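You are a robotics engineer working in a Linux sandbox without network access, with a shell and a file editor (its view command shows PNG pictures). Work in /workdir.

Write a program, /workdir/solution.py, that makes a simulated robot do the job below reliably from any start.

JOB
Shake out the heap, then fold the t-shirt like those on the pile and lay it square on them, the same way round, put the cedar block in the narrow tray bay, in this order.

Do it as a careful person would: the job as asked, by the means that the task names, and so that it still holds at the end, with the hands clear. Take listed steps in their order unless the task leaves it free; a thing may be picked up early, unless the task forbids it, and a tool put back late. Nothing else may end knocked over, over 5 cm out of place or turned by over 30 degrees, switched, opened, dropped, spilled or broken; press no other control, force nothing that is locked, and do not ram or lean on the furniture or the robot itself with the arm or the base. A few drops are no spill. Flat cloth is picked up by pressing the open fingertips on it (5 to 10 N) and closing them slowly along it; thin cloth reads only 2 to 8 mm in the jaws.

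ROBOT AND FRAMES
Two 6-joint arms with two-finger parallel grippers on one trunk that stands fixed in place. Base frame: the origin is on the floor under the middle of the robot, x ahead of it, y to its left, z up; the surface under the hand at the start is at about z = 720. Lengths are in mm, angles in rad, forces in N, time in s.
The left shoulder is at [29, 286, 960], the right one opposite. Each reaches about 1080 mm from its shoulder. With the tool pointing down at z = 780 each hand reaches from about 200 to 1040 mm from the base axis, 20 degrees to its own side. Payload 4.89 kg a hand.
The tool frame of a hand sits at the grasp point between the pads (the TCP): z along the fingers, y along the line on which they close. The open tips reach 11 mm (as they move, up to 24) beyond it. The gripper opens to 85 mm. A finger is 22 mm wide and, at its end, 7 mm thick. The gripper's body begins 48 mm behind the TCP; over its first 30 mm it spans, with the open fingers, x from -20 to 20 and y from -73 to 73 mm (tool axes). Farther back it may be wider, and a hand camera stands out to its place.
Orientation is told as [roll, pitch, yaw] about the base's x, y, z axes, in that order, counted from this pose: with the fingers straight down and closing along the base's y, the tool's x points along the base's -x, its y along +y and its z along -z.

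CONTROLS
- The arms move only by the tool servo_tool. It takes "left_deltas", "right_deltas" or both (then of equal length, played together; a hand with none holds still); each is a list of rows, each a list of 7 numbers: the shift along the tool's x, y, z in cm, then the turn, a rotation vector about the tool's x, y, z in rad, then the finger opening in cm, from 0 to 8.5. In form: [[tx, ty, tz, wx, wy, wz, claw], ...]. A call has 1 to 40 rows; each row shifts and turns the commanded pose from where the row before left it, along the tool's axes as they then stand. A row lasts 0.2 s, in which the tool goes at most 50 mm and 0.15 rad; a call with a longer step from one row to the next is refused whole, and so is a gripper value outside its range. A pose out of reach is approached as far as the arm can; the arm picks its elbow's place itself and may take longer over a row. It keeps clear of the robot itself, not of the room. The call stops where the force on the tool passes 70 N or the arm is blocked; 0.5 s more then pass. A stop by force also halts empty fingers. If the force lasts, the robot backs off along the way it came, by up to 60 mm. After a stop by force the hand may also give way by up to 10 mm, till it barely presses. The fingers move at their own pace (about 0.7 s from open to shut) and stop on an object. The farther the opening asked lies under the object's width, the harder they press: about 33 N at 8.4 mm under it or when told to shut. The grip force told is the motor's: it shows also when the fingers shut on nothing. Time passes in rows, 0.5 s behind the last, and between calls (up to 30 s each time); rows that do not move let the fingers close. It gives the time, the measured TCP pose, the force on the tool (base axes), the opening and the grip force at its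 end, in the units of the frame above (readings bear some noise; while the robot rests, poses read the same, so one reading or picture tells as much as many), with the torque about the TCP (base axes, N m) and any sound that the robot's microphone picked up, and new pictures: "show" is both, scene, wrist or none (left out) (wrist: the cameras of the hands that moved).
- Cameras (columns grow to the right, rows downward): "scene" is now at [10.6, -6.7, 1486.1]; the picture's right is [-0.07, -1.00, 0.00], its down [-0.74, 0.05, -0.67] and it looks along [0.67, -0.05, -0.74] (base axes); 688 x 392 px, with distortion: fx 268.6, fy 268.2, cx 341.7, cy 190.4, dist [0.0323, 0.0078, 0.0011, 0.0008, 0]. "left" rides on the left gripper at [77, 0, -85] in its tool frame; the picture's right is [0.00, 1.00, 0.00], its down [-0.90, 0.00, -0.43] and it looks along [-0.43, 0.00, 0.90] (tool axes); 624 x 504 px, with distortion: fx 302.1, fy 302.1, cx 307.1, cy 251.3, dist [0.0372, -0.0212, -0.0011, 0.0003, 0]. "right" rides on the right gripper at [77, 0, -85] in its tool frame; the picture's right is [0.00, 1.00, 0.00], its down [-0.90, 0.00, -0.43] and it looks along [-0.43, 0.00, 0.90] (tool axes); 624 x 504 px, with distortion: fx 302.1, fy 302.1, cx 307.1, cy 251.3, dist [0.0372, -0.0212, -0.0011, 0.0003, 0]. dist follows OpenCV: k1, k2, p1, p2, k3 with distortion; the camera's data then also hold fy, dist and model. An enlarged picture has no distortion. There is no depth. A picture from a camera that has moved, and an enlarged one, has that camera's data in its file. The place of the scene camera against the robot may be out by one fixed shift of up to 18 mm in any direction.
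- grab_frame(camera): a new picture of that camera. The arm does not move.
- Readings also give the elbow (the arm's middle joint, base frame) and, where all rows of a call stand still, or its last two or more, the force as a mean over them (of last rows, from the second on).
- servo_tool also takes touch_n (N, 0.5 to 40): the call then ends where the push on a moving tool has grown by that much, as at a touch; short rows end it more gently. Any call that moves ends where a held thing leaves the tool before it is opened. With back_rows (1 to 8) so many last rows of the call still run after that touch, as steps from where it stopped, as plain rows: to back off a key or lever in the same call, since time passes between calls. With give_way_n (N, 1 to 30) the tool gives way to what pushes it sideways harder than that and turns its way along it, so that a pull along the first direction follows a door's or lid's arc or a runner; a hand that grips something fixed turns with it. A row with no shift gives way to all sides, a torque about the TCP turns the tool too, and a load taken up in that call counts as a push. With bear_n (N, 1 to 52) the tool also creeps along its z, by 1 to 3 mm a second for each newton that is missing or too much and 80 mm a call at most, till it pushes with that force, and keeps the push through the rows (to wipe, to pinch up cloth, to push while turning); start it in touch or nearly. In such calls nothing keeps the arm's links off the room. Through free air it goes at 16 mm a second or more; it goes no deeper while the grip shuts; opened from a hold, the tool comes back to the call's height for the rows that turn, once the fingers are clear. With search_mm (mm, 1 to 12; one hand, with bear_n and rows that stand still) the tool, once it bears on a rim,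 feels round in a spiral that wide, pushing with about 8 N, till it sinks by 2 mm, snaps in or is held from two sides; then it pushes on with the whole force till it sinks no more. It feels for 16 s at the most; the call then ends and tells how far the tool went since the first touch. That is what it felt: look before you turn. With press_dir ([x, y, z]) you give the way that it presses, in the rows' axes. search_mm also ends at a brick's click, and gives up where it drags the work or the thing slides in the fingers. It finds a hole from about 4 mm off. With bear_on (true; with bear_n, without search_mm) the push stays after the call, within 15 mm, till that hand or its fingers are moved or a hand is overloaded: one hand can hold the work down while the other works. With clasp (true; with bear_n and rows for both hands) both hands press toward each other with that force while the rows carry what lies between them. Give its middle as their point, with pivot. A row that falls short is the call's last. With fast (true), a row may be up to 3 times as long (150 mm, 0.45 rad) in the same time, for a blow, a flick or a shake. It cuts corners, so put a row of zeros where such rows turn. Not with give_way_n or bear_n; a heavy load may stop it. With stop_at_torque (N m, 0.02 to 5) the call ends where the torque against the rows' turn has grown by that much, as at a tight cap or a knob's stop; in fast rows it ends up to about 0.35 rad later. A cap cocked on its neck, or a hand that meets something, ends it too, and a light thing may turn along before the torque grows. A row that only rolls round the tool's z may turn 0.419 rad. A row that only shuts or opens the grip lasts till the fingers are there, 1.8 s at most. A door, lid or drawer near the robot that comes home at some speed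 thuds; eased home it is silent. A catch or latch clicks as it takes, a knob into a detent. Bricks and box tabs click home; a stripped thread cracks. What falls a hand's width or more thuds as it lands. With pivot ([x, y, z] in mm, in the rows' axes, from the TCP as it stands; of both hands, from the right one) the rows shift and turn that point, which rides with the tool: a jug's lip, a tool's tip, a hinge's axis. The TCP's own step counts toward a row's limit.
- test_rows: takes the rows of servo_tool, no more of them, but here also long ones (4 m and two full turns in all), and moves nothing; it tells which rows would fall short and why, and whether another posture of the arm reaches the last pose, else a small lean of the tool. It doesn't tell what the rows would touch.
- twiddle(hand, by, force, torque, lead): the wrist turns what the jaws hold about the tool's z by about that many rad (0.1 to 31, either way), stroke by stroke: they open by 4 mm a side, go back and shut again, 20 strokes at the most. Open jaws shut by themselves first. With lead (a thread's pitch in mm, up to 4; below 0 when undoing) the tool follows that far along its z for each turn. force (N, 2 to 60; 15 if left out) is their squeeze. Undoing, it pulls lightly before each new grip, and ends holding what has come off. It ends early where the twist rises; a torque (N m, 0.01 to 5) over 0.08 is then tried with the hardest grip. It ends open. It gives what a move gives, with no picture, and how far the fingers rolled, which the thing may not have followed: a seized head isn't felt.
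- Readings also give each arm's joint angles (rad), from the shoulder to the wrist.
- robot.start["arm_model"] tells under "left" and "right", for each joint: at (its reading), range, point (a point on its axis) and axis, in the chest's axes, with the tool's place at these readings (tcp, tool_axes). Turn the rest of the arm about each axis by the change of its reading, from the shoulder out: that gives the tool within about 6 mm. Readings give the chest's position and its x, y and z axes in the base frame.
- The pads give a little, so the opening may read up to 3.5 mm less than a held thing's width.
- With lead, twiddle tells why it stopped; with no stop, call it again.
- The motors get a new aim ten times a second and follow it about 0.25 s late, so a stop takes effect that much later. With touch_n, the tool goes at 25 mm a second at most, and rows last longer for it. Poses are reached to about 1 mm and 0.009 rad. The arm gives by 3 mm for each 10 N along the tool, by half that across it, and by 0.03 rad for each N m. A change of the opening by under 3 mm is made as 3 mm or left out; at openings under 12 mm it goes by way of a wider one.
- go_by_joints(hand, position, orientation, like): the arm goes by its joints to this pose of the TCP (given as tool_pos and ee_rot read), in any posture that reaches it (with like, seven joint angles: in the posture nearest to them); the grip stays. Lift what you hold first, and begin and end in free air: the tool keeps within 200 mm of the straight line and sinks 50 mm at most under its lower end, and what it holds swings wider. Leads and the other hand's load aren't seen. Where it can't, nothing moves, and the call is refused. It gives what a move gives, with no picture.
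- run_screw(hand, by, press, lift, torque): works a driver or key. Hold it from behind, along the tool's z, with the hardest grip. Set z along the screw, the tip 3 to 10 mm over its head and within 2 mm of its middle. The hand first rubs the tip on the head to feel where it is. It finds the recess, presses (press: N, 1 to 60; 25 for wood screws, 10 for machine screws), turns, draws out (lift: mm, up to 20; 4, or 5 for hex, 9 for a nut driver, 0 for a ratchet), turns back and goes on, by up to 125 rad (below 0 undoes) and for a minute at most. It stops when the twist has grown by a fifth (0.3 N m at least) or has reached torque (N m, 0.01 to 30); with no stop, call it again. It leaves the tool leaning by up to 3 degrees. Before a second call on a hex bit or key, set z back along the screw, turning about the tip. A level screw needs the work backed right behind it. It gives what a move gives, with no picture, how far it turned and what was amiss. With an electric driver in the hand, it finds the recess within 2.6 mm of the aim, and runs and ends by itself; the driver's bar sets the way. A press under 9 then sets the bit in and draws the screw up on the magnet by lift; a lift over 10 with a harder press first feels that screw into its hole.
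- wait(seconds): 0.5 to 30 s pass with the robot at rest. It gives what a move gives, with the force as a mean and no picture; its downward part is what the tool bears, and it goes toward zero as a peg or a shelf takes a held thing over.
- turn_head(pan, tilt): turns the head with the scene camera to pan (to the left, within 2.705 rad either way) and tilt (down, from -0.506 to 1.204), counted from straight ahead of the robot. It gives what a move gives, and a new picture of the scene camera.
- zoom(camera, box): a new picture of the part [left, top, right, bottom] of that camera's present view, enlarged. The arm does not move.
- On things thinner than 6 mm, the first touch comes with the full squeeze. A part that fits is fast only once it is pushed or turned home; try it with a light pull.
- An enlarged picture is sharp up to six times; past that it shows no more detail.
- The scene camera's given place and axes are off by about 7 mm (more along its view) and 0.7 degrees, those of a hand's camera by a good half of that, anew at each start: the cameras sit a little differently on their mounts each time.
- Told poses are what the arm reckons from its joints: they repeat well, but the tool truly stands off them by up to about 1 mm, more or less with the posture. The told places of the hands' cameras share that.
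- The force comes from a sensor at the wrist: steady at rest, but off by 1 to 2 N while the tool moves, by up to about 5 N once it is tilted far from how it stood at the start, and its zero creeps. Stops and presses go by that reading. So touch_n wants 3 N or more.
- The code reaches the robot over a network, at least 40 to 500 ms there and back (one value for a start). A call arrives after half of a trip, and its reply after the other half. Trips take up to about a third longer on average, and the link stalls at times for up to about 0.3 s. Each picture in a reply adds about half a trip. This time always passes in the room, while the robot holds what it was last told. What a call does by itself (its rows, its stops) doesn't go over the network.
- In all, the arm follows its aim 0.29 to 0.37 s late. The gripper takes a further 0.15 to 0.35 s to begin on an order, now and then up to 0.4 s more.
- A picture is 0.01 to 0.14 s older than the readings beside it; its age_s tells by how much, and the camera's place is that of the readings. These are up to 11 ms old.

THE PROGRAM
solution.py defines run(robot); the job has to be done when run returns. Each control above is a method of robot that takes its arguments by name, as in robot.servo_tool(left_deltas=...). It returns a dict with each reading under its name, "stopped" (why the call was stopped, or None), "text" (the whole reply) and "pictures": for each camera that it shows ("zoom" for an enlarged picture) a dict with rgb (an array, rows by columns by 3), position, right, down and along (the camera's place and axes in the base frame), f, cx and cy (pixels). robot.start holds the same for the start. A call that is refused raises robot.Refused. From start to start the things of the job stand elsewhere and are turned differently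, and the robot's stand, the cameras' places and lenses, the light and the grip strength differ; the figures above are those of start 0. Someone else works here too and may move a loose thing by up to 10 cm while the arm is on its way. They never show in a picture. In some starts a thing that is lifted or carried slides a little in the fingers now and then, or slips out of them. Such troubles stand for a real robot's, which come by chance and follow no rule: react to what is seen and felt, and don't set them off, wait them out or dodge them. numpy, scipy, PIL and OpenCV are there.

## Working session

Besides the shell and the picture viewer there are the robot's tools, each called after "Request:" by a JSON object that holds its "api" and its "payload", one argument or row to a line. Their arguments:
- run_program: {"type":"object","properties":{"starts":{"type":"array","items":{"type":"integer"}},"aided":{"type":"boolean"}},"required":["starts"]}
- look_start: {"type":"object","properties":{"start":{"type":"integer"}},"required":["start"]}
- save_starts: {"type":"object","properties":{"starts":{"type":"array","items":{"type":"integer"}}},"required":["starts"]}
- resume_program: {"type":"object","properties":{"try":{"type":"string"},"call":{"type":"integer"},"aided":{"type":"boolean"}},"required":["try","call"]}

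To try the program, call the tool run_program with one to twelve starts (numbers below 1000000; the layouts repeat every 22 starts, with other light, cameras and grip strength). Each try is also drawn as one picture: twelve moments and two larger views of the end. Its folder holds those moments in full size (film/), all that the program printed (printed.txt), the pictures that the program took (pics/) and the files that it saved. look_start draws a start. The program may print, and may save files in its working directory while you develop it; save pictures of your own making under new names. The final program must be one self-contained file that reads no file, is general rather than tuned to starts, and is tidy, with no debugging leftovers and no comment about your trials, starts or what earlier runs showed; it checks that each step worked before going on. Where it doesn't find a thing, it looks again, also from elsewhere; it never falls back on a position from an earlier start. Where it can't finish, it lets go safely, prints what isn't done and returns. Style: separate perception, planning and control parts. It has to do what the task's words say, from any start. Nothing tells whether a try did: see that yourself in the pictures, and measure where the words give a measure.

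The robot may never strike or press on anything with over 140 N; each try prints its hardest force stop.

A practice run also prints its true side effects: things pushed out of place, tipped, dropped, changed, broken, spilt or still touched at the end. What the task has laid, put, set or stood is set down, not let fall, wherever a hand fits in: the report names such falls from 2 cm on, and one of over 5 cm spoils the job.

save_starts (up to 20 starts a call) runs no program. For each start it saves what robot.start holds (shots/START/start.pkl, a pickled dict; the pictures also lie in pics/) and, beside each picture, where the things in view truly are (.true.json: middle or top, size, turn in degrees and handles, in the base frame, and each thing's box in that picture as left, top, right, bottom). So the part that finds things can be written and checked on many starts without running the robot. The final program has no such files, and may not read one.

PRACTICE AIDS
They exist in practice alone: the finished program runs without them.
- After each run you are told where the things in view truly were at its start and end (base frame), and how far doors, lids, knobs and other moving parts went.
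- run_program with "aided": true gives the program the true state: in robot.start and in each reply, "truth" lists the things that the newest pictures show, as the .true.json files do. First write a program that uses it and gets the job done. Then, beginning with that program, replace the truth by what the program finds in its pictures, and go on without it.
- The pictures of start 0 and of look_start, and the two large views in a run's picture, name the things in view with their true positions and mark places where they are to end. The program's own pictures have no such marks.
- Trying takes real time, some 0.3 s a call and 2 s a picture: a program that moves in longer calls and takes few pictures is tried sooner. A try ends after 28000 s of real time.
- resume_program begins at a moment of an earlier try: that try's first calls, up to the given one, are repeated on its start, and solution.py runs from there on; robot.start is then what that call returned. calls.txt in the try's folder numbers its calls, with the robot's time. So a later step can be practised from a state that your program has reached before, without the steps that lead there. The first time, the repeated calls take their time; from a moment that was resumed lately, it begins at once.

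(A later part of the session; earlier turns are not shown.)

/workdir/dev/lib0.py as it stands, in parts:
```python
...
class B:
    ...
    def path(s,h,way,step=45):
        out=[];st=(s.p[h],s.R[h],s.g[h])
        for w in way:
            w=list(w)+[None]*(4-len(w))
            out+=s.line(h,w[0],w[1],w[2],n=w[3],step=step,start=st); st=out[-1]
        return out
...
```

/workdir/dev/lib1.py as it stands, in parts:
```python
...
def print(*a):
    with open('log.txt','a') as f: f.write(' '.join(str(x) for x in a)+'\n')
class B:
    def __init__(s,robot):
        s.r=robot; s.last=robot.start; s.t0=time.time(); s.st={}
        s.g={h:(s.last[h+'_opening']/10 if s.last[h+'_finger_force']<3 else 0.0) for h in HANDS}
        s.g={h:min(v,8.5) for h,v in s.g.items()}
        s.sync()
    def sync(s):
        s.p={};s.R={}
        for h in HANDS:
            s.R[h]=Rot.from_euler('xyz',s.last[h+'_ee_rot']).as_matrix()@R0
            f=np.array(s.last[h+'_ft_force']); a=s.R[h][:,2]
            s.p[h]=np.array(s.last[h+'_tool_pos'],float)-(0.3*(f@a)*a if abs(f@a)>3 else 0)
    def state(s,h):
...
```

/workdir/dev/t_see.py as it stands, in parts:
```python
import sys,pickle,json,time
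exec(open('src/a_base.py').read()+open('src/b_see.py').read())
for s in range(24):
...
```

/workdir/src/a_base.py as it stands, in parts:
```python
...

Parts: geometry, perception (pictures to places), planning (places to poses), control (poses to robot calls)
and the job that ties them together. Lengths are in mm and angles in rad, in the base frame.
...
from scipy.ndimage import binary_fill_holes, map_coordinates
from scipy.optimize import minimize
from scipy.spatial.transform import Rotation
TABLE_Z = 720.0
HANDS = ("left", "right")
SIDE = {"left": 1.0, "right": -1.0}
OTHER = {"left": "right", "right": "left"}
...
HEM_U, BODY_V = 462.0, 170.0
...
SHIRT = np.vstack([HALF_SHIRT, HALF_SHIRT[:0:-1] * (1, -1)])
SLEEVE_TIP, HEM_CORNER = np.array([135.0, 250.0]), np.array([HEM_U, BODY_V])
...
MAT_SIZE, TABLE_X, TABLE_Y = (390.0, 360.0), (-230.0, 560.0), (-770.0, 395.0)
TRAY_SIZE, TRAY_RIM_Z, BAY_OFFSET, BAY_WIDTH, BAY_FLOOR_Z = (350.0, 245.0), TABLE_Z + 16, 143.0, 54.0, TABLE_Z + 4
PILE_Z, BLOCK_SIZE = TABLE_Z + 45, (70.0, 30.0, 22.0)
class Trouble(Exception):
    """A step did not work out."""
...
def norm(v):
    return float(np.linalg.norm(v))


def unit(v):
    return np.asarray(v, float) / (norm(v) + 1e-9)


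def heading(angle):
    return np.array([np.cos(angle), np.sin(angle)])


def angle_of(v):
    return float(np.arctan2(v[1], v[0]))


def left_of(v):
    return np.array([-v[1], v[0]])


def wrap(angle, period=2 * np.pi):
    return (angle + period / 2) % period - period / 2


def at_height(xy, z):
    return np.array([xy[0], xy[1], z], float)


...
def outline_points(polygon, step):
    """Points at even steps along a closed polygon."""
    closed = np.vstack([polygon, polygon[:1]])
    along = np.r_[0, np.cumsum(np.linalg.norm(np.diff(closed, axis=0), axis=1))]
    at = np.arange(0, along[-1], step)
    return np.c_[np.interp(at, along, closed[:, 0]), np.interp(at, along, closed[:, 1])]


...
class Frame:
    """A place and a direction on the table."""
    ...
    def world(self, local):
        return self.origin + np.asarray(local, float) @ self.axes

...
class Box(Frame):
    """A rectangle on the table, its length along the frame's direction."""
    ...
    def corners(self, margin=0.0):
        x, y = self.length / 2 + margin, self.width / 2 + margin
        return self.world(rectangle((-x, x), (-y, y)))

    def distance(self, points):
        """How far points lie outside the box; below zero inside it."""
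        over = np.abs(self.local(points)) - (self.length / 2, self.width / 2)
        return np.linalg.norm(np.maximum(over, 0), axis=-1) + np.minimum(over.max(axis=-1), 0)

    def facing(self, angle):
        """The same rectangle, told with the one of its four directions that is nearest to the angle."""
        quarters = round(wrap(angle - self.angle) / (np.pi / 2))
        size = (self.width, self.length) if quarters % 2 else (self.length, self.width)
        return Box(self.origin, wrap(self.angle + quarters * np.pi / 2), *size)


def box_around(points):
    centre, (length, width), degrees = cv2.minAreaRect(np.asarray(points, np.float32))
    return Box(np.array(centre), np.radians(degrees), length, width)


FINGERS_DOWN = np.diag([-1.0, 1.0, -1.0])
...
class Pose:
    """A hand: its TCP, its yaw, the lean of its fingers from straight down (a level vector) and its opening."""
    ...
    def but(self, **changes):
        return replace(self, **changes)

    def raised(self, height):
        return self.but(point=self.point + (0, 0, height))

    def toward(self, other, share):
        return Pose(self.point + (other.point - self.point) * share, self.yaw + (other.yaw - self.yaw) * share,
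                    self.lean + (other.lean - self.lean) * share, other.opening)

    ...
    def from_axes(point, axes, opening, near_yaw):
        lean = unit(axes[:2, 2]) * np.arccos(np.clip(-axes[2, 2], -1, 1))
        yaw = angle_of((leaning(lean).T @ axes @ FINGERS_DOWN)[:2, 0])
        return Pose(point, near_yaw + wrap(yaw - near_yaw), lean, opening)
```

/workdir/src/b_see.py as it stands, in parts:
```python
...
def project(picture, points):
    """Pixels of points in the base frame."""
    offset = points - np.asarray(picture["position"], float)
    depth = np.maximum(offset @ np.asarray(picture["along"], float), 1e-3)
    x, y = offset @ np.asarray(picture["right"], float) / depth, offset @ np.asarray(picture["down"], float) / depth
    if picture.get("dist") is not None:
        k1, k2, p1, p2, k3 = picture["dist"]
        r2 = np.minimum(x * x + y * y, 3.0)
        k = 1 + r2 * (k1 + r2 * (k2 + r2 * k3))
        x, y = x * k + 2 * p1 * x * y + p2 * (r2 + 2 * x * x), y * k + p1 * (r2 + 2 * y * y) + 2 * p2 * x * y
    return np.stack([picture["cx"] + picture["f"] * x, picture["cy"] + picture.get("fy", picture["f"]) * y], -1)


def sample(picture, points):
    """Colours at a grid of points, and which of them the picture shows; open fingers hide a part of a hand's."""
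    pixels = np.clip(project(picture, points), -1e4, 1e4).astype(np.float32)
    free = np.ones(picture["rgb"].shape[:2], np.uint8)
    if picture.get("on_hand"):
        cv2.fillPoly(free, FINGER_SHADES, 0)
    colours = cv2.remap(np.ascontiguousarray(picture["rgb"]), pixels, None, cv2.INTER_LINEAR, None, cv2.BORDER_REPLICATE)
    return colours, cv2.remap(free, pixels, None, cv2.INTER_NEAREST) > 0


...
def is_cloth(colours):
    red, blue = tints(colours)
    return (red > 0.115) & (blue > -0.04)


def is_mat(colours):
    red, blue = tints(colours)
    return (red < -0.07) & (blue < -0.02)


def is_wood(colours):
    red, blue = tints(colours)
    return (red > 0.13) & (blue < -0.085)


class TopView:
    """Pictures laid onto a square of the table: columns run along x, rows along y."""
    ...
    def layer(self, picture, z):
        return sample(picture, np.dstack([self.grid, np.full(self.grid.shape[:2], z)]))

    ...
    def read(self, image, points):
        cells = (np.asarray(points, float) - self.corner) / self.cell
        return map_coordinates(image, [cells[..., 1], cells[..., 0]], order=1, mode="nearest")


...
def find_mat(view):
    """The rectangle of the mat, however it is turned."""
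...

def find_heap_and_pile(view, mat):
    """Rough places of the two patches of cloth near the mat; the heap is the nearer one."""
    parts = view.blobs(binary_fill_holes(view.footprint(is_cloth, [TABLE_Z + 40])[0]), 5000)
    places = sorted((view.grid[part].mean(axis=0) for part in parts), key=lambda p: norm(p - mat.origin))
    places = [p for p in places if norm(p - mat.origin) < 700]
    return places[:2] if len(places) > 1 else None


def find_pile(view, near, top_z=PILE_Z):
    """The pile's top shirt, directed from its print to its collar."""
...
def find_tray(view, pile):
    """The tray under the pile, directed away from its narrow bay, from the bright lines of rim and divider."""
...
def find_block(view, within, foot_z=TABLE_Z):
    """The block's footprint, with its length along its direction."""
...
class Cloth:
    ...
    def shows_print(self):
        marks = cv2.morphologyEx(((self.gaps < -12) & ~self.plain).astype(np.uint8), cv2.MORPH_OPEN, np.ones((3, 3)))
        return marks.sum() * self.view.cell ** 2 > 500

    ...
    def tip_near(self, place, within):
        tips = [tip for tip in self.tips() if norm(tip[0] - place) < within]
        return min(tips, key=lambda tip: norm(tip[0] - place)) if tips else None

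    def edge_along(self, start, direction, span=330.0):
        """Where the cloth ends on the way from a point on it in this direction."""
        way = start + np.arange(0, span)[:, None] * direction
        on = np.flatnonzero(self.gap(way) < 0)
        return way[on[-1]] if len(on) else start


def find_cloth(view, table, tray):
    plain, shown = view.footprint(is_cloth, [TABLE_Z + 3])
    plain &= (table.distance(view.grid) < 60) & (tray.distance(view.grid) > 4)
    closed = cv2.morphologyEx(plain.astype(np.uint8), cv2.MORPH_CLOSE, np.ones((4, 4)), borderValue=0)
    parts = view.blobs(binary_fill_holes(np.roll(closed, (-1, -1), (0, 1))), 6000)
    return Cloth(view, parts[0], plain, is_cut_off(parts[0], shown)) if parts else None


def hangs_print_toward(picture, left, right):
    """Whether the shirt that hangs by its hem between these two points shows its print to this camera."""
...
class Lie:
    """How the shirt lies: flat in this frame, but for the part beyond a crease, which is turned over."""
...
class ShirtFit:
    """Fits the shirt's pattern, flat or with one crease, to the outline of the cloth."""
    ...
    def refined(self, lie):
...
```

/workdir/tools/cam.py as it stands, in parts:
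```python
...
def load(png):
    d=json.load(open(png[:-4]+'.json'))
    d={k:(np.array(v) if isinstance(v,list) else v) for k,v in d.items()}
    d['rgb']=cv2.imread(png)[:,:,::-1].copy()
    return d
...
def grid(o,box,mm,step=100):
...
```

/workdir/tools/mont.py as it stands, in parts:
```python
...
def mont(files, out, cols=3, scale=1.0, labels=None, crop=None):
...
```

```bash
cd /workdir/src; python3 - <<'E'
s=open('b_see.py').read()
a=s.index("def find_heap_and_pile")
s=s[:a]+'''def camera_axes(picture):
    return np.array([picture[name] for name in ("right", "down", "along")], float)


def remounted(picture, error):
    """The picture with its camera shifted and turned by a mount error, told in the camera's own axes."""
    axes = camera_axes(picture)
    right, down, along = Rotation.from_rotvec(error[3:]).as_matrix().T @ axes
    return dict(picture, position=np.asarray(picture["position"], float) + error[:3] @ axes,
                right=right, down=down, along=along)


def calibrate_on_mat(pictures, mat):
    """The mount errors of the hands' cameras that make all their pictures agree on the mat, and that mat."""
    sightings = []
    for picture in pictures:
        view = TopView([picture], mat.origin, 340, 1.5)
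        colours, free = view.layer(picture, TABLE_Z)
        green = is_mat(colours).astype(np.uint8)
        hidden = cv2.dilate((~free | is_cloth(colours) | is_wood(colours)).astype(np.uint8), np.ones((17, 17)))
        edge = (green > cv2.erode(green, np.ones((3, 3)))) & (hidden == 0) & (np.abs(mat.distance(view.grid)) < 20)
        points = view.grid[edge][::4]
        rays = (np.c_[points, np.full(len(points), TABLE_Z)] - picture["position"]) @ camera_axes(picture).T
        sightings.append((picture, rays))
    spread = np.tile([4.0, 4.0, 4.0, 0.007, 0.007, 0.007], 2)

    def build(x):
        errors = dict(zip(HANDS, (x[:12] * spread).reshape(2, 6)))
        return errors, Box(mat.origin + x[12:14], mat.angle + x[14] / 200, mat.length + x[15], mat.width + x[16])

    def misses(x):
        errors, box = build(x)
        result = [x[:12], x[12:] / 20]
        for picture, rays in sightings:
            true = remounted(picture, errors[picture["hand"]])
            ways = rays @ camera_axes(true)
            hits = true["position"] + ways * ((TABLE_Z - true["position"][2]) / ways[:, 2:])
            off = box.distance(hits[:, :2])
            result.append(0.3 * off / (1 + (off / 3) ** 2) ** 0.25)
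        return np.concatenate(result)

    return build(least_squares(misses, np.zeros(17), diff_step=None, max_nfev=40).x)


'''.replace("diff_step=None, ","")+s[a:]
s=s.replace('picture.get("on_hand")','picture.get("hand")')
open('b_see.py','w').write(s)
s=open('a_base.py').read()
s=s.replace("import minimize","import least_squares, minimize")
open('a_base.py','w').write(s)
E
cat > c_plan.py <<'E'
# ---------------------------------------------------------------- planning

SHOULDER = {hand: np.array([60.0, 420.0 * SIDE[hand], 960.0]) for hand in HANDS}
UPPER_ARM, FOREARM, WRIST_LINK, TOOL_LENGTH = 425.0, 392.0, 100.0, 242.0
EASY_STRETCH, FULL_STRETCH = 797.0, 810.0
REST = {hand: Pose(np.array([470.0, 310.0 * SIDE[hand], 1050.0]), opening=85.0) for hand in HANDS}
TIP_REACH, PINCH_OPENING = 22.5, 36.0


def distance_from(hand, xy):
    return np.linalg.norm(np.asarray(xy)[..., :2] - SHOULDER[hand][:2], axis=-1)


def bearing(hand, xy):
    return angle_of(np.asarray(xy)[:2] - SHOULDER[hand][:2])


def wrist_points(hand, point, lean):
    """The three wrist joints from the hand inward and the normal of the arm's plane; lean may be a stack."""
    tilt = np.linalg.norm(lean, axis=-1, keepdims=True)
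    fingers = np.concatenate([lean * np.sinc(tilt / np.pi), -np.cos(tilt)], -1)
    centre = point - TOOL_LENGTH * fingers
    x, y, _ = np.moveaxis(centre - SHOULDER[hand], -1, 0)
    swing = np.arctan2(y, x) + SIDE[hand] * np.arcsin(134 / np.maximum(np.hypot(x, y), 140))
    normal = np.stack([-np.sin(swing), np.cos(swing), 0 * swing], -1)
    link = np.cross(fingers, normal)
    inner = centre - WRIST_LINK * link / np.linalg.norm(link, axis=-1, keepdims=True)
    return centre, inner, inner + 127 * SIDE[hand] * normal, normal


def stretch(hand, point, lean):
    return np.linalg.norm(wrist_points(hand, point, lean)[2] - SHOULDER[hand], axis=-1)


def reaches(hand, pose, limit=FULL_STRETCH):
    return stretch(hand, pose.point, pose.lean) <= limit + 0.5


def leaned_to_reach(hand, pose, way=None, limit=EASY_STRETCH, most=1.45):
    """The pose with just as much more lean, outward or the given way, as the arm needs to get there."""
    if stretch(hand, pose.point, pose.lean) <= limit:
        return pose
    leans = pose.lean + np.arange(0, 1.5, 0.005)[:, None] * (heading(bearing(hand, pose.xy)) if way is None else way)
    leans = leans[np.linalg.norm(leans, axis=1) <= max(most, norm(pose.lean) + 1e-6)]
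    return pose.but(lean=leans[np.argmin(np.maximum(stretch(hand, pose.point, leans), limit))])


def arm_spheres(hand, pose):
    """Centres and radii of spheres that cover the arm."""
    centre, inner, outer, normal = wrist_points(hand, pose.point, pose.lean)
    ahead, up, inward = np.array([normal[1], -normal[0], 0]), np.array([0, 0, 1.0]), -SIDE[hand] * normal
    span = min(norm(outer - SHOULDER[hand]), UPPER_ARM + FOREARM - 1)
    rise = np.arctan2(outer[2] - SHOULDER[hand][2], (outer - SHOULDER[hand]) @ ahead)
    rise += np.arccos(np.clip((UPPER_ARM ** 2 + span ** 2 - FOREARM ** 2) / (2 * UPPER_ARM * span), -1, 1))
    elbow = SHOULDER[hand] + UPPER_ARM * (np.cos(rise) * ahead + np.sin(rise) * up)
    axes, width = pose.axes, 12 + pose.opening / 2

    def tool(*offset):
        return pose.point + axes @ offset

    links = [(SHOULDER[hand] + 138 * inward, elbow + 138 * inward, 62), (elbow, outer, 52), (outer, inner, 52),
             (inner + 0.4 * (inner - centre), centre, 50), (tool(0, 0, -TOOL_LENGTH - 30), tool(0, 0, -90), 48),
             (tool(0, -width, -45), tool(0, width, -45), 30), (tool(77, 0, -85), tool(50, 0, -120), 32)]
    return np.vstack([np.linspace(a, b, 9) for a, b, _ in links]), np.repeat([radius for *_, radius in links], 9)


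def clearance(poses):
    """The gap between the two arms."""
    (a, radii_a), (b, radii_b) = (arm_spheres(hand, leaned_to_reach(hand, poses[hand])) for hand in HANDS)
    return float((np.linalg.norm(a[:, None] - b, axis=2) - radii_a[:, None] - radii_b).min())


def way_clearance(now, legs):
    least = np.inf
    for leg in legs:
        then = {**now, **leg}
        least = min(least, *(clearance({h: now[h].toward(then[h], k) for h in HANDS}) for k in np.linspace(0.1, 1, 10)))
        now = then
    return least


def free_route(now, goals, free_hands):
    """Legs that take the hands to their goals without the arms meeting; free hands may step aside."""
    rest = {hand: REST[hand].but(opening=now[hand].opening) for hand in free_hands}
    one_by_one = [{hand: pose} for hand, pose in goals.items()]
    routes = [[goals], [{**rest, **goals}], one_by_one, one_by_one[::-1]]
    routes += [[rest] + route for route in routes]
    gaps = []
    for route in routes:
        gaps.append(way_clearance(now, route))
        if gaps[-1] > 10:
            break
    if max(gaps) < -12:
        raise Trouble("the arms are in each other's way")
    return routes[int(np.argmax(gaps))]


def usable_yaw(hand, xy, yaw, near=None):
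    """Of the two yaws that give this line of closing, the one in the wrist's range that is nearer to the wish."""
    straight = bearing(hand, xy)
    first = straight + wrap(yaw - straight, np.pi)
    choices = [y for y in (first, first - np.pi, first + np.pi) if abs(y - straight) < 2.55]
    return min(choices, key=lambda y: abs(y - (straight if near is None else near)))


def pinch_pose(hand, xy, closing, near_yaw=None, opening=PINCH_OPENING):
    """Open fingertips on the table round a point, closing along the given line or as near to it as reach allows."""
    wanted, outward = usable_yaw(hand, xy, angle_of(closing) + np.pi / 2, near_yaw), bearing(hand, xy)
    for share in np.linspace(0, 1, 7):
        yaw = wanted + share * wrap(outward - wanted, np.pi)
        way = heading(outward + wrap(yaw - outward, np.pi))
        pose = leaned_to_reach(hand, Pose(at_height(xy, TABLE_Z + TIP_REACH), yaw, opening=opening), way, 792, 0.6)
        if reaches(hand, pose, EASY_STRETCH) and (norm(pose.lean) < 0.4 or share == 1):
            tilt = norm(pose.lean)
            tips = at_height(xy + way * min(8.0, 50 * tilt), TABLE_Z + 11 * np.sin(tilt))
            return pose.but(point=tips - TIP_REACH * pose.axes[:, 2])
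    return None


def effort(poses):
    """A price for holding these poses: long reaches and arms close together are dear, the impossible is infinite."""
    if any(pose is None for pose in poses.values()):
        return np.inf
    price = sum(max(distance_from(hand, pose.xy) - 700, 0) ** 2 / 100 for hand, pose in poses.items())
    gap = clearance(poses) if len(poses) == 2 else np.inf
    return price + 10 * max(60 - gap, 0) if gap > 0 else np.inf


def survey_poses(centre):
    """Two poses that look down at a place from its left and from its right."""
    middle = centre * min(1.0, 760 / norm(centre))
    ahead = angle_of(centre - (-400, 0))
    return {hand: Pose(at_height(middle + 125 * SIDE[hand] * left_of(heading(ahead)), 1170), ahead - SIDE[hand] * np.pi / 2,
                       opening=85.0) for hand in HANDS}


def look_pose(hand, xy, height, yaw=None):
    """A pose that has the place in the middle of what the hand's camera sees past its fingers."""
    yaw = bearing(hand, xy) if yaw is None else yaw
    for slant in np.arange(0.0, 0.8, 0.05):
        back = heading(bearing(hand, xy)) * height * np.tan(slant) + heading(yaw) * (0.2 * height - 77)
        pose = Pose(at_height(xy - back, TABLE_Z + height - 85), yaw, heading(bearing(hand, xy)) * slant, 85.0)
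        if reaches(hand, pose, EASY_STRETCH):
            return pose
    return None


def calibration_poses(centre):
    """Views of the mat from different sides and heights."""
    ahead = angle_of(centre - (-400, 0))
    frame = Frame(centre * min(1.0, 760 / norm(centre)), ahead)
    views = [survey_poses(centre)]
    for x, y, z, turn in ((-110, 125, 960, 0.0), (0, 185, 1100, 1.3)):
        views.append({hand: Pose(at_height(frame.world((x, y * SIDE[hand])), z), ahead + turn * SIDE[hand], opening=85.0)
                      for hand in HANDS})
    return [{hand: pose for hand, pose in view.items() if distance_from(hand, pose.xy) < 930} for view in views]


def table_of(mat):
    return Box(mat.world((np.mean(TABLE_X), np.mean(TABLE_Y))), mat.angle, np.ptp(TABLE_X), np.ptp(TABLE_Y))


def choose_work_frame(mat, tray, block):
    """Where the shirt is to lie flat, hem toward the robot: on the table, clear of things, and in both arms' reach."""
    rim, table = outline_points(SHIRT, 25), table_of(mat)
    needs = {hand: np.array([(450, 158 * s, 860), (450, -158 * s, 880), (150, 225 * s, 880), (150, 0, 920),
                             (0, 156 * s, 990), (90, 250 * s, 930)]) for hand, s in (("left", -1), ("right", 1))}

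    def price(frame):
        edge = frame.world(rim)
        total = 6 * max(table.distance(edge).max() + 45, 0) ** 2 + 6 * max(45 - tray.distance(edge).min(), 0) ** 2
        if block is not None:
            total += 4 * max(50 - block.distance(frame.world(np.vstack([rim, rim * 0.7 + (70, 0)]))).min(), 0) ** 2
        for hand, need in needs.items():
            total += (np.maximum(distance_from(hand, frame.world(need[:, :2])) - need[:, 2], 0) ** 2).sum()
        return total + (40 * wrap(frame.angle - np.pi)) ** 2 + 0.005 * norm(frame.world((230, 0)) - mat.origin) ** 2

    frames = [Frame(mat.world((x, y)) - 230 * heading(angle), angle) for x in range(-60, 201, 15)
              for y in range(-160, 201, 15) for angle in np.pi + np.arange(-1.2, 1.21, 0.1)]
    return min(frames, key=price)


def fold_arc(start, end, lift, lean, count):
    """Poses that carry a pinched edge over to its place along half an ellipse."""
    poses = []
    for turn in np.linspace(0, np.pi, count + 1)[1:]:
        share = (1 - np.cos(turn)) / 2
        point = start.point + (end - start.point) * share + (0, 0, lift * np.sin(turn))
        poses.append(start.but(point=point, lean=start.lean * (1 - turn / np.pi) + lean * turn / np.pi))
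    return poses


E
cat > d_ctrl.py <<'E'
# ---------------------------------------------------------------- control

class Arms:
    """Moves the hands through poses and feels what they hold."""
    ROW_SHIFT, ROW_TURN = 45.0, 0.145

    def __init__(self, robot):
        self.robot, self.reading = robot, robot.start
        self.holding = set()
        self.pose = {hand: Pose(np.zeros(3), opening=min(robot.start[hand + "_opening"], 85.0)) for hand in HANDS}
        self.follow(robot.start)

    def follow(self, reading):
        self.reading = reading
        for hand, pose in self.pose.items():
            axes = Rotation.from_euler("xyz", reading[hand + "_ee_rot"]).as_matrix() @ FINGERS_DOWN
            point = np.array(reading[hand + "_tool_pos"], float)
            self.pose[hand] = Pose.from_axes(point, axes, pose.opening, bearing(hand, point))

    def force(self, hand):
        return np.array(self.reading[hand + "_ft_force"], float)

    def gap(self, hand):
        return self.reading[hand + "_opening"]

    def rows(self, hand, poses):
        rows, last = [], self.pose[hand]
        for pose in poses:
            turn = Rotation.from_matrix(last.axes.T @ pose.axes).as_rotvec()
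            rows.append([float(x) for x in (*(last.axes.T @ (pose.point - last.point) / 10), *turn, pose.opening / 10)])
            last = pose
        return rows

    def steps(self, legs, shift):
        """The legs cut into steps that each fit into a row."""
        hands = [hand for hand in HANDS if any(hand in leg for leg in legs)]
        aim = {hand: self.pose[hand] for hand in hands}
        steps = {hand: [aim[hand]] for hand in hands}
        for leg in legs:
            goal = {**aim, **leg}
            count = max(1, *(int(np.ceil(norm(goal[h].point - aim[h].point) / shift)) for h in hands))
            for hand, poses in self.cut(aim, goal, {h: steps[h][-1] for h in hands}, count).items():
                steps[hand] += poses
            aim = goal
        return {hand: poses[1:] for hand, poses in steps.items()}

    def cut(self, aim, goal, last, count):
        """Equal steps from aim to goal, leaned where reach asks for it, and halved where that turns too fast."""
        def turn(a, b):
            return Rotation.from_matrix(a.axes.T @ b.axes).magnitude()

        count = max(count, *(int(np.ceil((abs(goal[h].yaw - aim[h].yaw) + 0.8 * norm(goal[h].lean - aim[h].lean)) / 0.135))
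                             for h in aim))
        steps = {hand: [] for hand in aim}
        for share in np.arange(1, count + 1) / count:
            now = {hand: self.within_reach(hand, aim[hand].toward(goal[hand], share)) for hand in aim}
            parts = max(1, *(int(np.ceil(turn(last[h], now[h]) / (0.93 * self.ROW_TURN))) for h in aim))
            for hand in aim:
                steps[hand] += [last[hand].toward(now[hand], k / parts) for k in range(1, parts + 1)]
            last = now
        return steps

    @staticmethod
    def within_reach(hand, pose):
        return leaned_to_reach(hand, pose, limit=FULL_STRETCH - 3)

    def move(self, *legs, shift=ROW_SHIFT, **options):
        """Goes through the legs, each a pose for one or both hands. Returns why it stopped early, if it did."""
        steps = self.steps(legs, shift)
        for first in range(0, len(next(iter(steps.values()))), 40):
            part = {hand: poses[first:first + 40] for hand, poses in steps.items()}
            reading = self.robot.servo_tool(**{h + "_deltas": self.rows(h, poses) for h, poses in part.items()}, **options)
            self.pose.update({hand: poses[-1] for hand, poses in part.items()})
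            self.follow(reading)
            if reading["stopped"]:
                return reading["stopped"]
            if any(norm(self.pose[hand].point - poses[-1].point) > 15 for hand, poses in part.items()):
                return "a hand fell short of its pose"
        return None

    def go(self, *legs, **options):
        """A move that has to go through, with all that is held still in the fingers."""
        stopped = self.move(*legs, **options)
        if any(self.gap(hand) < 1.0 for hand in self.holding):
            raise Trouble("what was held slipped out of the fingers")
        if stopped:
            raise Trouble(stopped)

    def travel(self, goals):
        """Takes empty hands to their goals, over the things on the table and round each other."""
        free = [hand for hand in HANDS if hand not in self.holding]
        up = {hand: self.pose[hand].raised(TABLE_Z + 110 - self.pose[hand].point[2]) for hand in free
              if self.pose[hand].point[2] < TABLE_Z + 100}
        self.go(*([up] if up else []), *free_route({**self.pose, **up}, goals, free))

    def grip(self, hands, opening):
        self.move({hand: self.pose[hand].but(opening=opening) for hand in hands})

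    def press(self, poses, force):
        """Sets fingertips down at these poses and corrects their height till each bears about that force."""
        self.travel({hand: pose.raised(70) for hand, pose in poses.items()})
        unloaded = {hand: self.force(hand)[2] for hand in poses}
        self.go({hand: pose.raised(16) for hand, pose in poses.items()},
                *({hand: pose.raised(height) for hand, pose in poses.items()} for height in (8, 3, 0)))
        for _ in range(5):
            loads = {hand: self.force(hand)[2] - unloaded[hand] for hand in poses}
            if all(0.5 * force < load < 2.2 * force for load in loads.values()):
                break
            self.go({hand: self.pose[hand].raised(-0.3 * force - (1.5 if load < 1 else 0)) for hand, load in loads.items()})

    def pinch(self, poses):
        """Pinches cloth off the table. Returns whether every hand got some."""
        self.press(poses, 5.5)
        self.move({hand: self.pose[hand].but(opening=0.0).raised(-1.5) for hand in poses})
        self.holding |= {hand for hand in poses if self.gap(hand) > 1.2}
        return self.holding >= set(poses)

    def let_go(self, hands, opening=26.0):
        """Opens the fingers and draws them back along themselves, then up."""
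        self.holding -= set(hands)
        self.grip(hands, opening)
        back = {hand: self.pose[hand].but(point=self.pose[hand].point - 35 * self.pose[hand].axes[:, 2]) for hand in hands}
        self.move(back, {hand: pose.raised(45 if pose.point[2] < 1000 else 0) for hand, pose in back.items()})

    def shake(self, way, strokes=2):
        """Shakes what hangs from the hands to and fro."""
        here = {hand: self.pose[hand] for hand in self.holding}
        away = {hand: pose.but(point=pose.point + way) for hand, pose in here.items()}
        self.go(*[away, away, here, here] * strokes, shift=140.0, fast=True)

    def pull_taut(self, most):
        """Draws the hands apart till the cloth between them is taut. Returns their distance."""
        left, right = self.pose["left"].point, self.pose["right"].point
        way, extra = unit(left - right), max(most - norm(left - right), 10) / 2
        stopped = self.move({h: self.pose[h].but(point=self.pose[h].point + SIDE[h] * way * extra) for h in HANDS},
                            shift=12.0, touch_n=3.5)
        ease = 4.0 if stopped else 0.0
        self.go({hand: self.pose[hand].but(point=self.pose[hand].point - SIDE[hand] * way * ease) for hand in HANDS})
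        return norm(self.pose["left"].point - self.pose["right"].point)


class Eyes:
    """Takes pictures, moving the hands' cameras to where they see a place."""

    def __init__(self, robot, arms):
        self.robot, self.arms = robot, arms
        self.errors = {hand: np.zeros(6) for hand in HANDS}

    def scene(self):
        return self.robot.grab_frame(camera="scene")["pictures"]["scene"]

    def turn_head(self, pan, tilt=0.8):
        return self.robot.turn_head(pan=float(pan), tilt=tilt)["pictures"]["scene"]

    def close_up(self, picture, point, radius):
        """An enlarged picture of the scene camera round a point."""
        column, row = project(picture, point)
        half = picture["f"] * radius / norm(point - picture["position"])
        height, width = picture["rgb"].shape[:2]
        box = np.clip([column - 1.7 * half, row - half, column + 1.7 * half, row + half], 0, [width, height] * 2)
        return self.robot.zoom(camera="scene", box=[int(x) for x in box])["pictures"]["zoom"]

    def from_poses(self, poses):
        if not poses or any(pose is None for pose in poses.values()):
            raise Trouble("no camera can be brought over the place")
        self.arms.travel(poses)
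        pictures = {hand: self.robot.grab_frame(camera=hand)["pictures"][hand] for hand in poses}
        return [remounted(dict(picture, hand=hand), self.errors[hand]) for hand, picture in pictures.items()]

    def over(self, centre):
        """Pictures of a place from both its sides; one hand takes both where the other cannot get there."""
        poses = survey_poses(centre)
        short = [hand for hand in HANDS if distance_from(hand, poses[hand].xy) > 930]
        if not short:
            return self.from_poses(poses)
        hand = OTHER[short[0]]
        return [picture for pose in poses.values() for picture in self.from_poses({hand: pose})]


E
cat > e_job.py <<'E'
# ---------------------------------------------------------------- the job

FOLD_V = 110.0
SIDE_INSET, SIDE_SLACK, SIDE_LIFT, SIDE_LEAN, SIDE_OPENING, SIDE_Z = 12.0, 14.0, 0.75, 0.5, 36.0, 33.0
CROSS_INSET, CROSS_SLACK, CROSS_LIFT, CROSS_LEAN, CROSS_Z = 12.0, 14.0, 0.7, 0.5, 42.0
CARRY_INSET, CARRY_OPENING, CARRY_LEAN = 12.0, 50.0, 0.9


def note(text):
    print(text)


class Workplace:
    """Where things are: the table, the tray with its pile, the block, and the place chosen for the shirt."""

    def __init__(self, arms, eyes):
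        self.arms, self.eyes = arms, eyes
        self.mat, self.heap, rough_pile = self.glance()
        self.calibrate()
        self.table = table_of(self.mat)
        self.pile = Box(rough_pile, 0.0)
        self.look_at_pile()
        self.work = choose_work_frame(self.mat, self.tray, self.block)
        self.ahead = -heading(self.work.angle)
        self.across = left_of(self.ahead)
        self.middle = self.work.world((230, 0))
        eyes.turn_head(angle_of(self.middle))

    def glance(self):
        """Finds mat, heap and pile roughly with the scene camera, clearing its view and turning it if need be."""
        picture = self.arms.robot.start["pictures"]["scene"]
        for pan in (0.0, -0.6, 0.6, None):
            view = TopView([picture], (600, 0), 1100, 4.0)
            mat = find_mat(view)
            places = mat and find_heap_and_pile(view, mat)
            if places:
                return mat.facing(angle_of(places[1] - mat.origin) + np.pi / 2), *places
            if pan is None:
                raise Trouble("the mat, the heap and the pile were not all found")
            self.arms.travel({hand: REST[hand].but(point=REST[hand].point + (-100, 60 * SIDE[hand], 0)) for hand in HANDS})
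            picture = self.eyes.turn_head(pan)

    def calibrate(self):
        pictures = [p for poses in calibration_poses(self.mat.origin) if poses for p in self.eyes.from_poses(poses)]
        seen = find_mat(TopView(pictures[:2], self.mat.origin, 340))
        self.eyes.errors, self.mat = calibrate_on_mat(pictures, seen.facing(self.mat.angle) if seen else self.mat)
        pictures = [remounted(picture, self.eyes.errors[picture["hand"]]) for picture in pictures]
        blocks = (find_block(TopView([picture], self.mat.origin, 500), table_of(self.mat)) for picture in pictures)
        self.block = next(filter(None, blocks), None)

    def look_at_pile(self):
        for height, aside in ((430, 0), (520, 60), (520, -60)):
            near = self.pile.origin
            pose = look_pose("right", near + aside * left_of(unit(near - SHOULDER["right"][:2])), height)
            view = TopView(self.eyes.from_poses({"right": pose}), near, 340, 1.0)
            pile = find_pile(view, near)
            tray = pile and find_tray(view, pile)
            if tray:
                self.pile, self.tray = pile, tray
                return
        raise Trouble("the pile on its tray was not found")

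    def look_at_cloth(self, near):
        """The shirt on the table, seen whole."""
        cloth = None
        for _ in range(3):
            cloth = find_cloth(TopView(self.eyes.over(near), near, 560), self.table, self.tray)
            if cloth and not cloth.cut_off:
                break
            near = cloth.centre if cloth else self.middle + 0.5 * (self.middle - near)
        if cloth is None:
            raise Trouble("the shirt is not on the table")
        return cloth


class Spreader:
    """Shakes the heap out till the shirt lies flat, print down, hem toward the robot."""

    def __init__(self, arms, eyes, place):
        self.arms, self.eyes, self.place = arms, eyes, place
        self.released = None

    def spread(self, from_heap):
        near = self.place.heap if from_heap else self.place.middle
        for _ in range(14):
            cloth = self.place.look_at_cloth(near)
            near, released, self.released = self.place.middle, self.released, None
            fit = ShirtFit(cloth)
            flat = fit.flat()
            if self.is_ready(cloth, flat):
                return cloth, flat
            creased = fit.creased(released) if released else None
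            lie = creased if creased and creased.misfit < flat.misfit - 0.02 else flat
            try:
                self.improve(cloth, lie, from_heap)
            except Trouble as trouble:
                note(f"spreading goes on after: {trouble}")
                self.put_down()
            from_heap = False
        raise Trouble("the shirt could not be spread flat")

    def is_ready(self, cloth, flat):
        turned = abs(wrap(flat.frame.angle - self.place.work.angle))
        return flat.misfit < 0.1 and turned < 0.35 and not cloth.shows_print()

    def improve(self, cloth, lie, from_heap):
        if lie.misfit < 0.25:
            flip = np.array([1, -1])
            pairs = [(HEM_CORNER, HEM_CORNER * flip), (SLEEVE_TIP, SLEEVE_TIP * flip), (SLEEVE_TIP, HEM_CORNER),
                     (SLEEVE_TIP * flip, HEM_CORNER * flip)]
            for number, pair in enumerate(pairs):
                tips = [cloth.tip_near(lie.place(point), 55) for point in pair]
                if all(tips) and all(map(lie.lies_free, pair)) and self.take_pair(tips, by_hem=number == 0):
                    return self.lay_by_hem() if number == 0 else self.lay_pair()
        if cloth.area < 45000 or from_heap:
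            holder = self.take_heap(cloth)
            self.trail(holder)
            holder = self.take_tail(holder, keep=False)
        else:
            holder = self.take_tip(cloth)
        self.trail(holder)
        self.take_tail(holder, keep=True)
        return self.lay_pair()

    def put_down(self):
        """Lays whatever is still held over the middle of the work place and lets go."""
        arms, place = self.arms, self.place
        for hand in [hand for hand in HANDS if hand not in arms.holding or arms.gap(hand) < 1.0]:
            arms.let_go([hand])
        if len(arms.holding) == 2 and min(arms.pose[hand].point[2] for hand in HANDS) > 850:
            arms.let_go([max(HANDS, key=lambda hand: distance_from(hand, place.middle))])
        if len(arms.holding) == 1 and arms.pose[min(arms.holding)].point[2] > 800:
            hand = min(arms.holding)
            arms.travel({OTHER[hand]: REST[OTHER[hand]]})
            arms.move({hand: Pose(at_height(place.middle - 100 * SIDE[hand] * place.across, 1200), arms.pose[hand].yaw)},
                      {hand: Pose(at_height(place.middle + 150 * SIDE[hand] * place.across, 790), arms.pose[hand].yaw)})
        if arms.holding:
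            arms.let_go(list(arms.holding))

    def take_heap(self, cloth):
        """Grabs the top of the heap, lower each time that the fingers shut on nothing."""
        arms = self.arms
        hand = min(HANDS, key=lambda h: distance_from(h, cloth.centre) - 60 * (h == "right"))
        deepest = cloth.view.grid[cloth.gaps < 0.8 * cloth.gaps.min()].mean(axis=0)
        low = pinch_pose(hand, deepest, left_of(heading(bearing(hand, deepest))), opening=40.0)
        if low is None:
            raise Trouble("the heap is out of reach")
        for height in (62, 35, 12):
            arms.travel({hand: low.raised(150), OTHER[hand]: REST[OTHER[hand]]})
            arms.go({hand: low.raised(height)})
            arms.grip([hand], 0.0)
            if arms.gap(hand) > 1.2:
                arms.holding.add(hand)
                return hand
            arms.grip([hand], 40.0)
        raise Trouble("the fingers found no hold on the heap")

    def take_tip(self, cloth):
        """Pinches the corner that sticks out most."""
        choices = [(share + effort({hand: pose}) / 8000 - norm(tip - cloth.centre) / 2000, hand, pose)
                   for tip, inward, share in cloth.tips() for hand in HANDS
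                   for pose in [pinch_pose(hand, tip + 17 * inward, left_of(inward))] if pose]
        if not choices:
            raise Trouble("no corner of the shirt is in reach")
        _, hand, pose = min(choices, key=lambda choice: choice[0])
        self.arms.travel({OTHER[hand]: REST[OTHER[hand]], hand: pose.raised(70)})
        if not self.arms.pinch({hand: pose}):
            raise Trouble("a corner was missed")
        return hand

    def trail(self, hand):
        """Lets the shirt hang from one hand, shakes it, and lays it out sideways with its lowest end in the open."""
        arms, place = self.arms, self.place
        way, line, now = SIDE[hand] * place.across, place.work.world((270, 0)), arms.pose[hand]
        yaw = now.yaw - wrap(now.yaw - bearing(hand, line), np.pi) * 0.5
        high = Pose(at_height(line - 160 * way, 1275), yaw)
        arms.go({hand: now.but(point=at_height(now.xy + 0.25 * (high.xy - now.xy), 1030)), OTHER[hand]: REST[OTHER[hand]]},
                {hand: high})
        arms.shake(at_height(70 * way, -20))
        arms.go({hand: Pose(at_height(line + 340 * way, 895), yaw, -0.35 * way)})

    def take_tail(self, holder, keep):
        """The free hand pinches the far end of what the holder has laid out."""
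        arms, place, hand = self.arms, self.place, OTHER[holder]
        way = SIDE[holder] * place.across
        near = place.work.world((270, 0)) - 40 * way
        for _ in range(3):
            pose = look_pose(hand, near, 470, usable_yaw(hand, near, angle_of(way), angle_of(way)))
            cloth = find_cloth(TopView(self.eyes.from_poses({hand: pose}), near, 420), place.table, place.tray)
            tips = cloth.tips() if cloth else []
            if not tips:
                break
            tip, inward, _ = max(tips, key=lambda t: norm(t[0] - arms.pose[holder].xy) - 150 * t[2])
            pose = pinch_pose(hand, tip + 17 * inward, left_of(inward))
            if pose is None:
                break
            if arms.pinch({hand: pose}):
                if not keep:
                    arms.go({hand: arms.pose[hand].raised(120)})
                    arms.let_go([holder], 60.0)
                return hand
            arms.let_go([hand])
        raise Trouble("the end of the shirt could not be pinched")

    def take_pair(self, tips, by_hem):
        """Pinches two corners, each with the hand that suits it. Returns False where no hands can."""
        choices = []
        for left, right in (tips, tips[::-1]):
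            chord = unit(left[0] - right[0])
            poses = {}
            for hand, (tip, inward, _) in zip(HANDS, (left, right)):
                closing = left_of(chord) if by_hem else left_of(inward)
                poses[hand] = pinch_pose(hand, tip + 18 * inward, closing, angle_of(chord) - SIDE[hand] * np.pi
                                         if by_hem and hand == "left" else angle_of(chord) if by_hem else None)
            choices.append((effort(poses) + 400 * (1 - chord @ self.place.across), poses))
        price, poses = min(choices, key=lambda choice: choice[0])
        if np.isinf(price):
            return False
        if not self.arms.pinch(poses):
            raise Trouble("a corner was missed")
        return True

    def chord_poses(self, middle, z, direction, span, lean=np.zeros(2)):
        """Both hands round a middle, the left one in that direction, their yaws turned along with the line."""
        now = self.arms.pose
        turn = wrap(angle_of(direction) - angle_of(now["left"].xy - now["right"].xy))
        poses = {}
        for hand in HANDS:
            xy = middle + SIDE[hand] * direction * span / 2
            yaw = np.clip(now[hand].yaw + turn, bearing(hand, xy) - 2.6, bearing(hand, xy) + 2.6)
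            poses[hand] = Pose(at_height(xy, z), yaw, lean)
        return poses

    def hang(self, middle, z, widest, lean=np.zeros(2)):
        """Lifts the shirt with both hands, pulls it taut and shakes it. Returns the hands' distance."""
        arms, across = self.arms, self.place.across
        left, right = arms.pose["left"], arms.pose["right"]
        span = min(norm(left.xy - right.xy), widest - 30)
        up = {hand: arms.pose[hand].but(point=at_height(arms.pose[hand].xy, 900)) for hand in HANDS}
        arms.go(up, self.chord_poses(middle, z, across, span, lean))
        span = arms.pull_taut(widest)
        arms.shake(at_height(-45 * self.place.ahead, -25))
        return span

    def release(self):
        self.released = [self.arms.pose[hand].xy + 15 * self.arms.pose[hand].axes[:2, 2] for hand in HANDS]
        self.arms.let_go(HANDS)

    def farthest_hang(self, span, z):
        """The place nearest to the collar's over which both hands can hold the shirt."""
        place = self.place
        for u in range(0, 250, 10):
            poses = self.chord_poses(place.work.world((u, 0)), z, place.across, span, 0.8 * place.ahead)
            if all(reaches(hand, leaned_to_reach(hand, pose, most=1.3), EASY_STRETCH + 5) for hand, pose in poses.items()):
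                break
        return u

    def lay_toward_robot(self, span):
        place, z = self.place, TABLE_Z + HEM_U + 15
        u = self.farthest_hang(span, z)
        self.arms.go(*(self.chord_poses(place.work.world((at, 0)), height, place.across, span, 0.8 * place.ahead)
                       for at, height in ((u, z), (u + HEM_U, TABLE_Z + 32))))
        self.release()

    def lay_pair(self):
        """Lays out the shirt from any two corners: away from the robot if they are far apart, else toward it."""
        place = self.place
        span = self.hang(place.work.world((330, 0)), 1205, 570)
        if span < 430:
            return self.lay_toward_robot(span)
        self.arms.go(*(self.chord_poses(place.work.world((u, 0)), z, place.across, span)
                       for u, z in ((430, 1095), (430, 1075), (70, TABLE_Z + 36))))
        return self.release()

    def lay_by_hem(self):
        """Lays the shirt flat from its hem's corners, first changing hands if it would land print up."""
        place, arms = self.place, self.arms
        for changed in (False, True):
            span = self.hang(place.work.world((200, 0)), 1225, 380, 0.5 * place.ahead)
            left, right = (arms.pose[hand].point + 20 * arms.pose[hand].axes[:, 2] for hand in HANDS)
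            picture = self.eyes.close_up(self.eyes.scene(), (left + right) / 2 - (0, 0, 270), 260)
            if changed or abs(span - 310) > 40 or hangs_print_toward(picture, left, right):
                break
            self.change_hands(span)
        self.lay_toward_robot(span)

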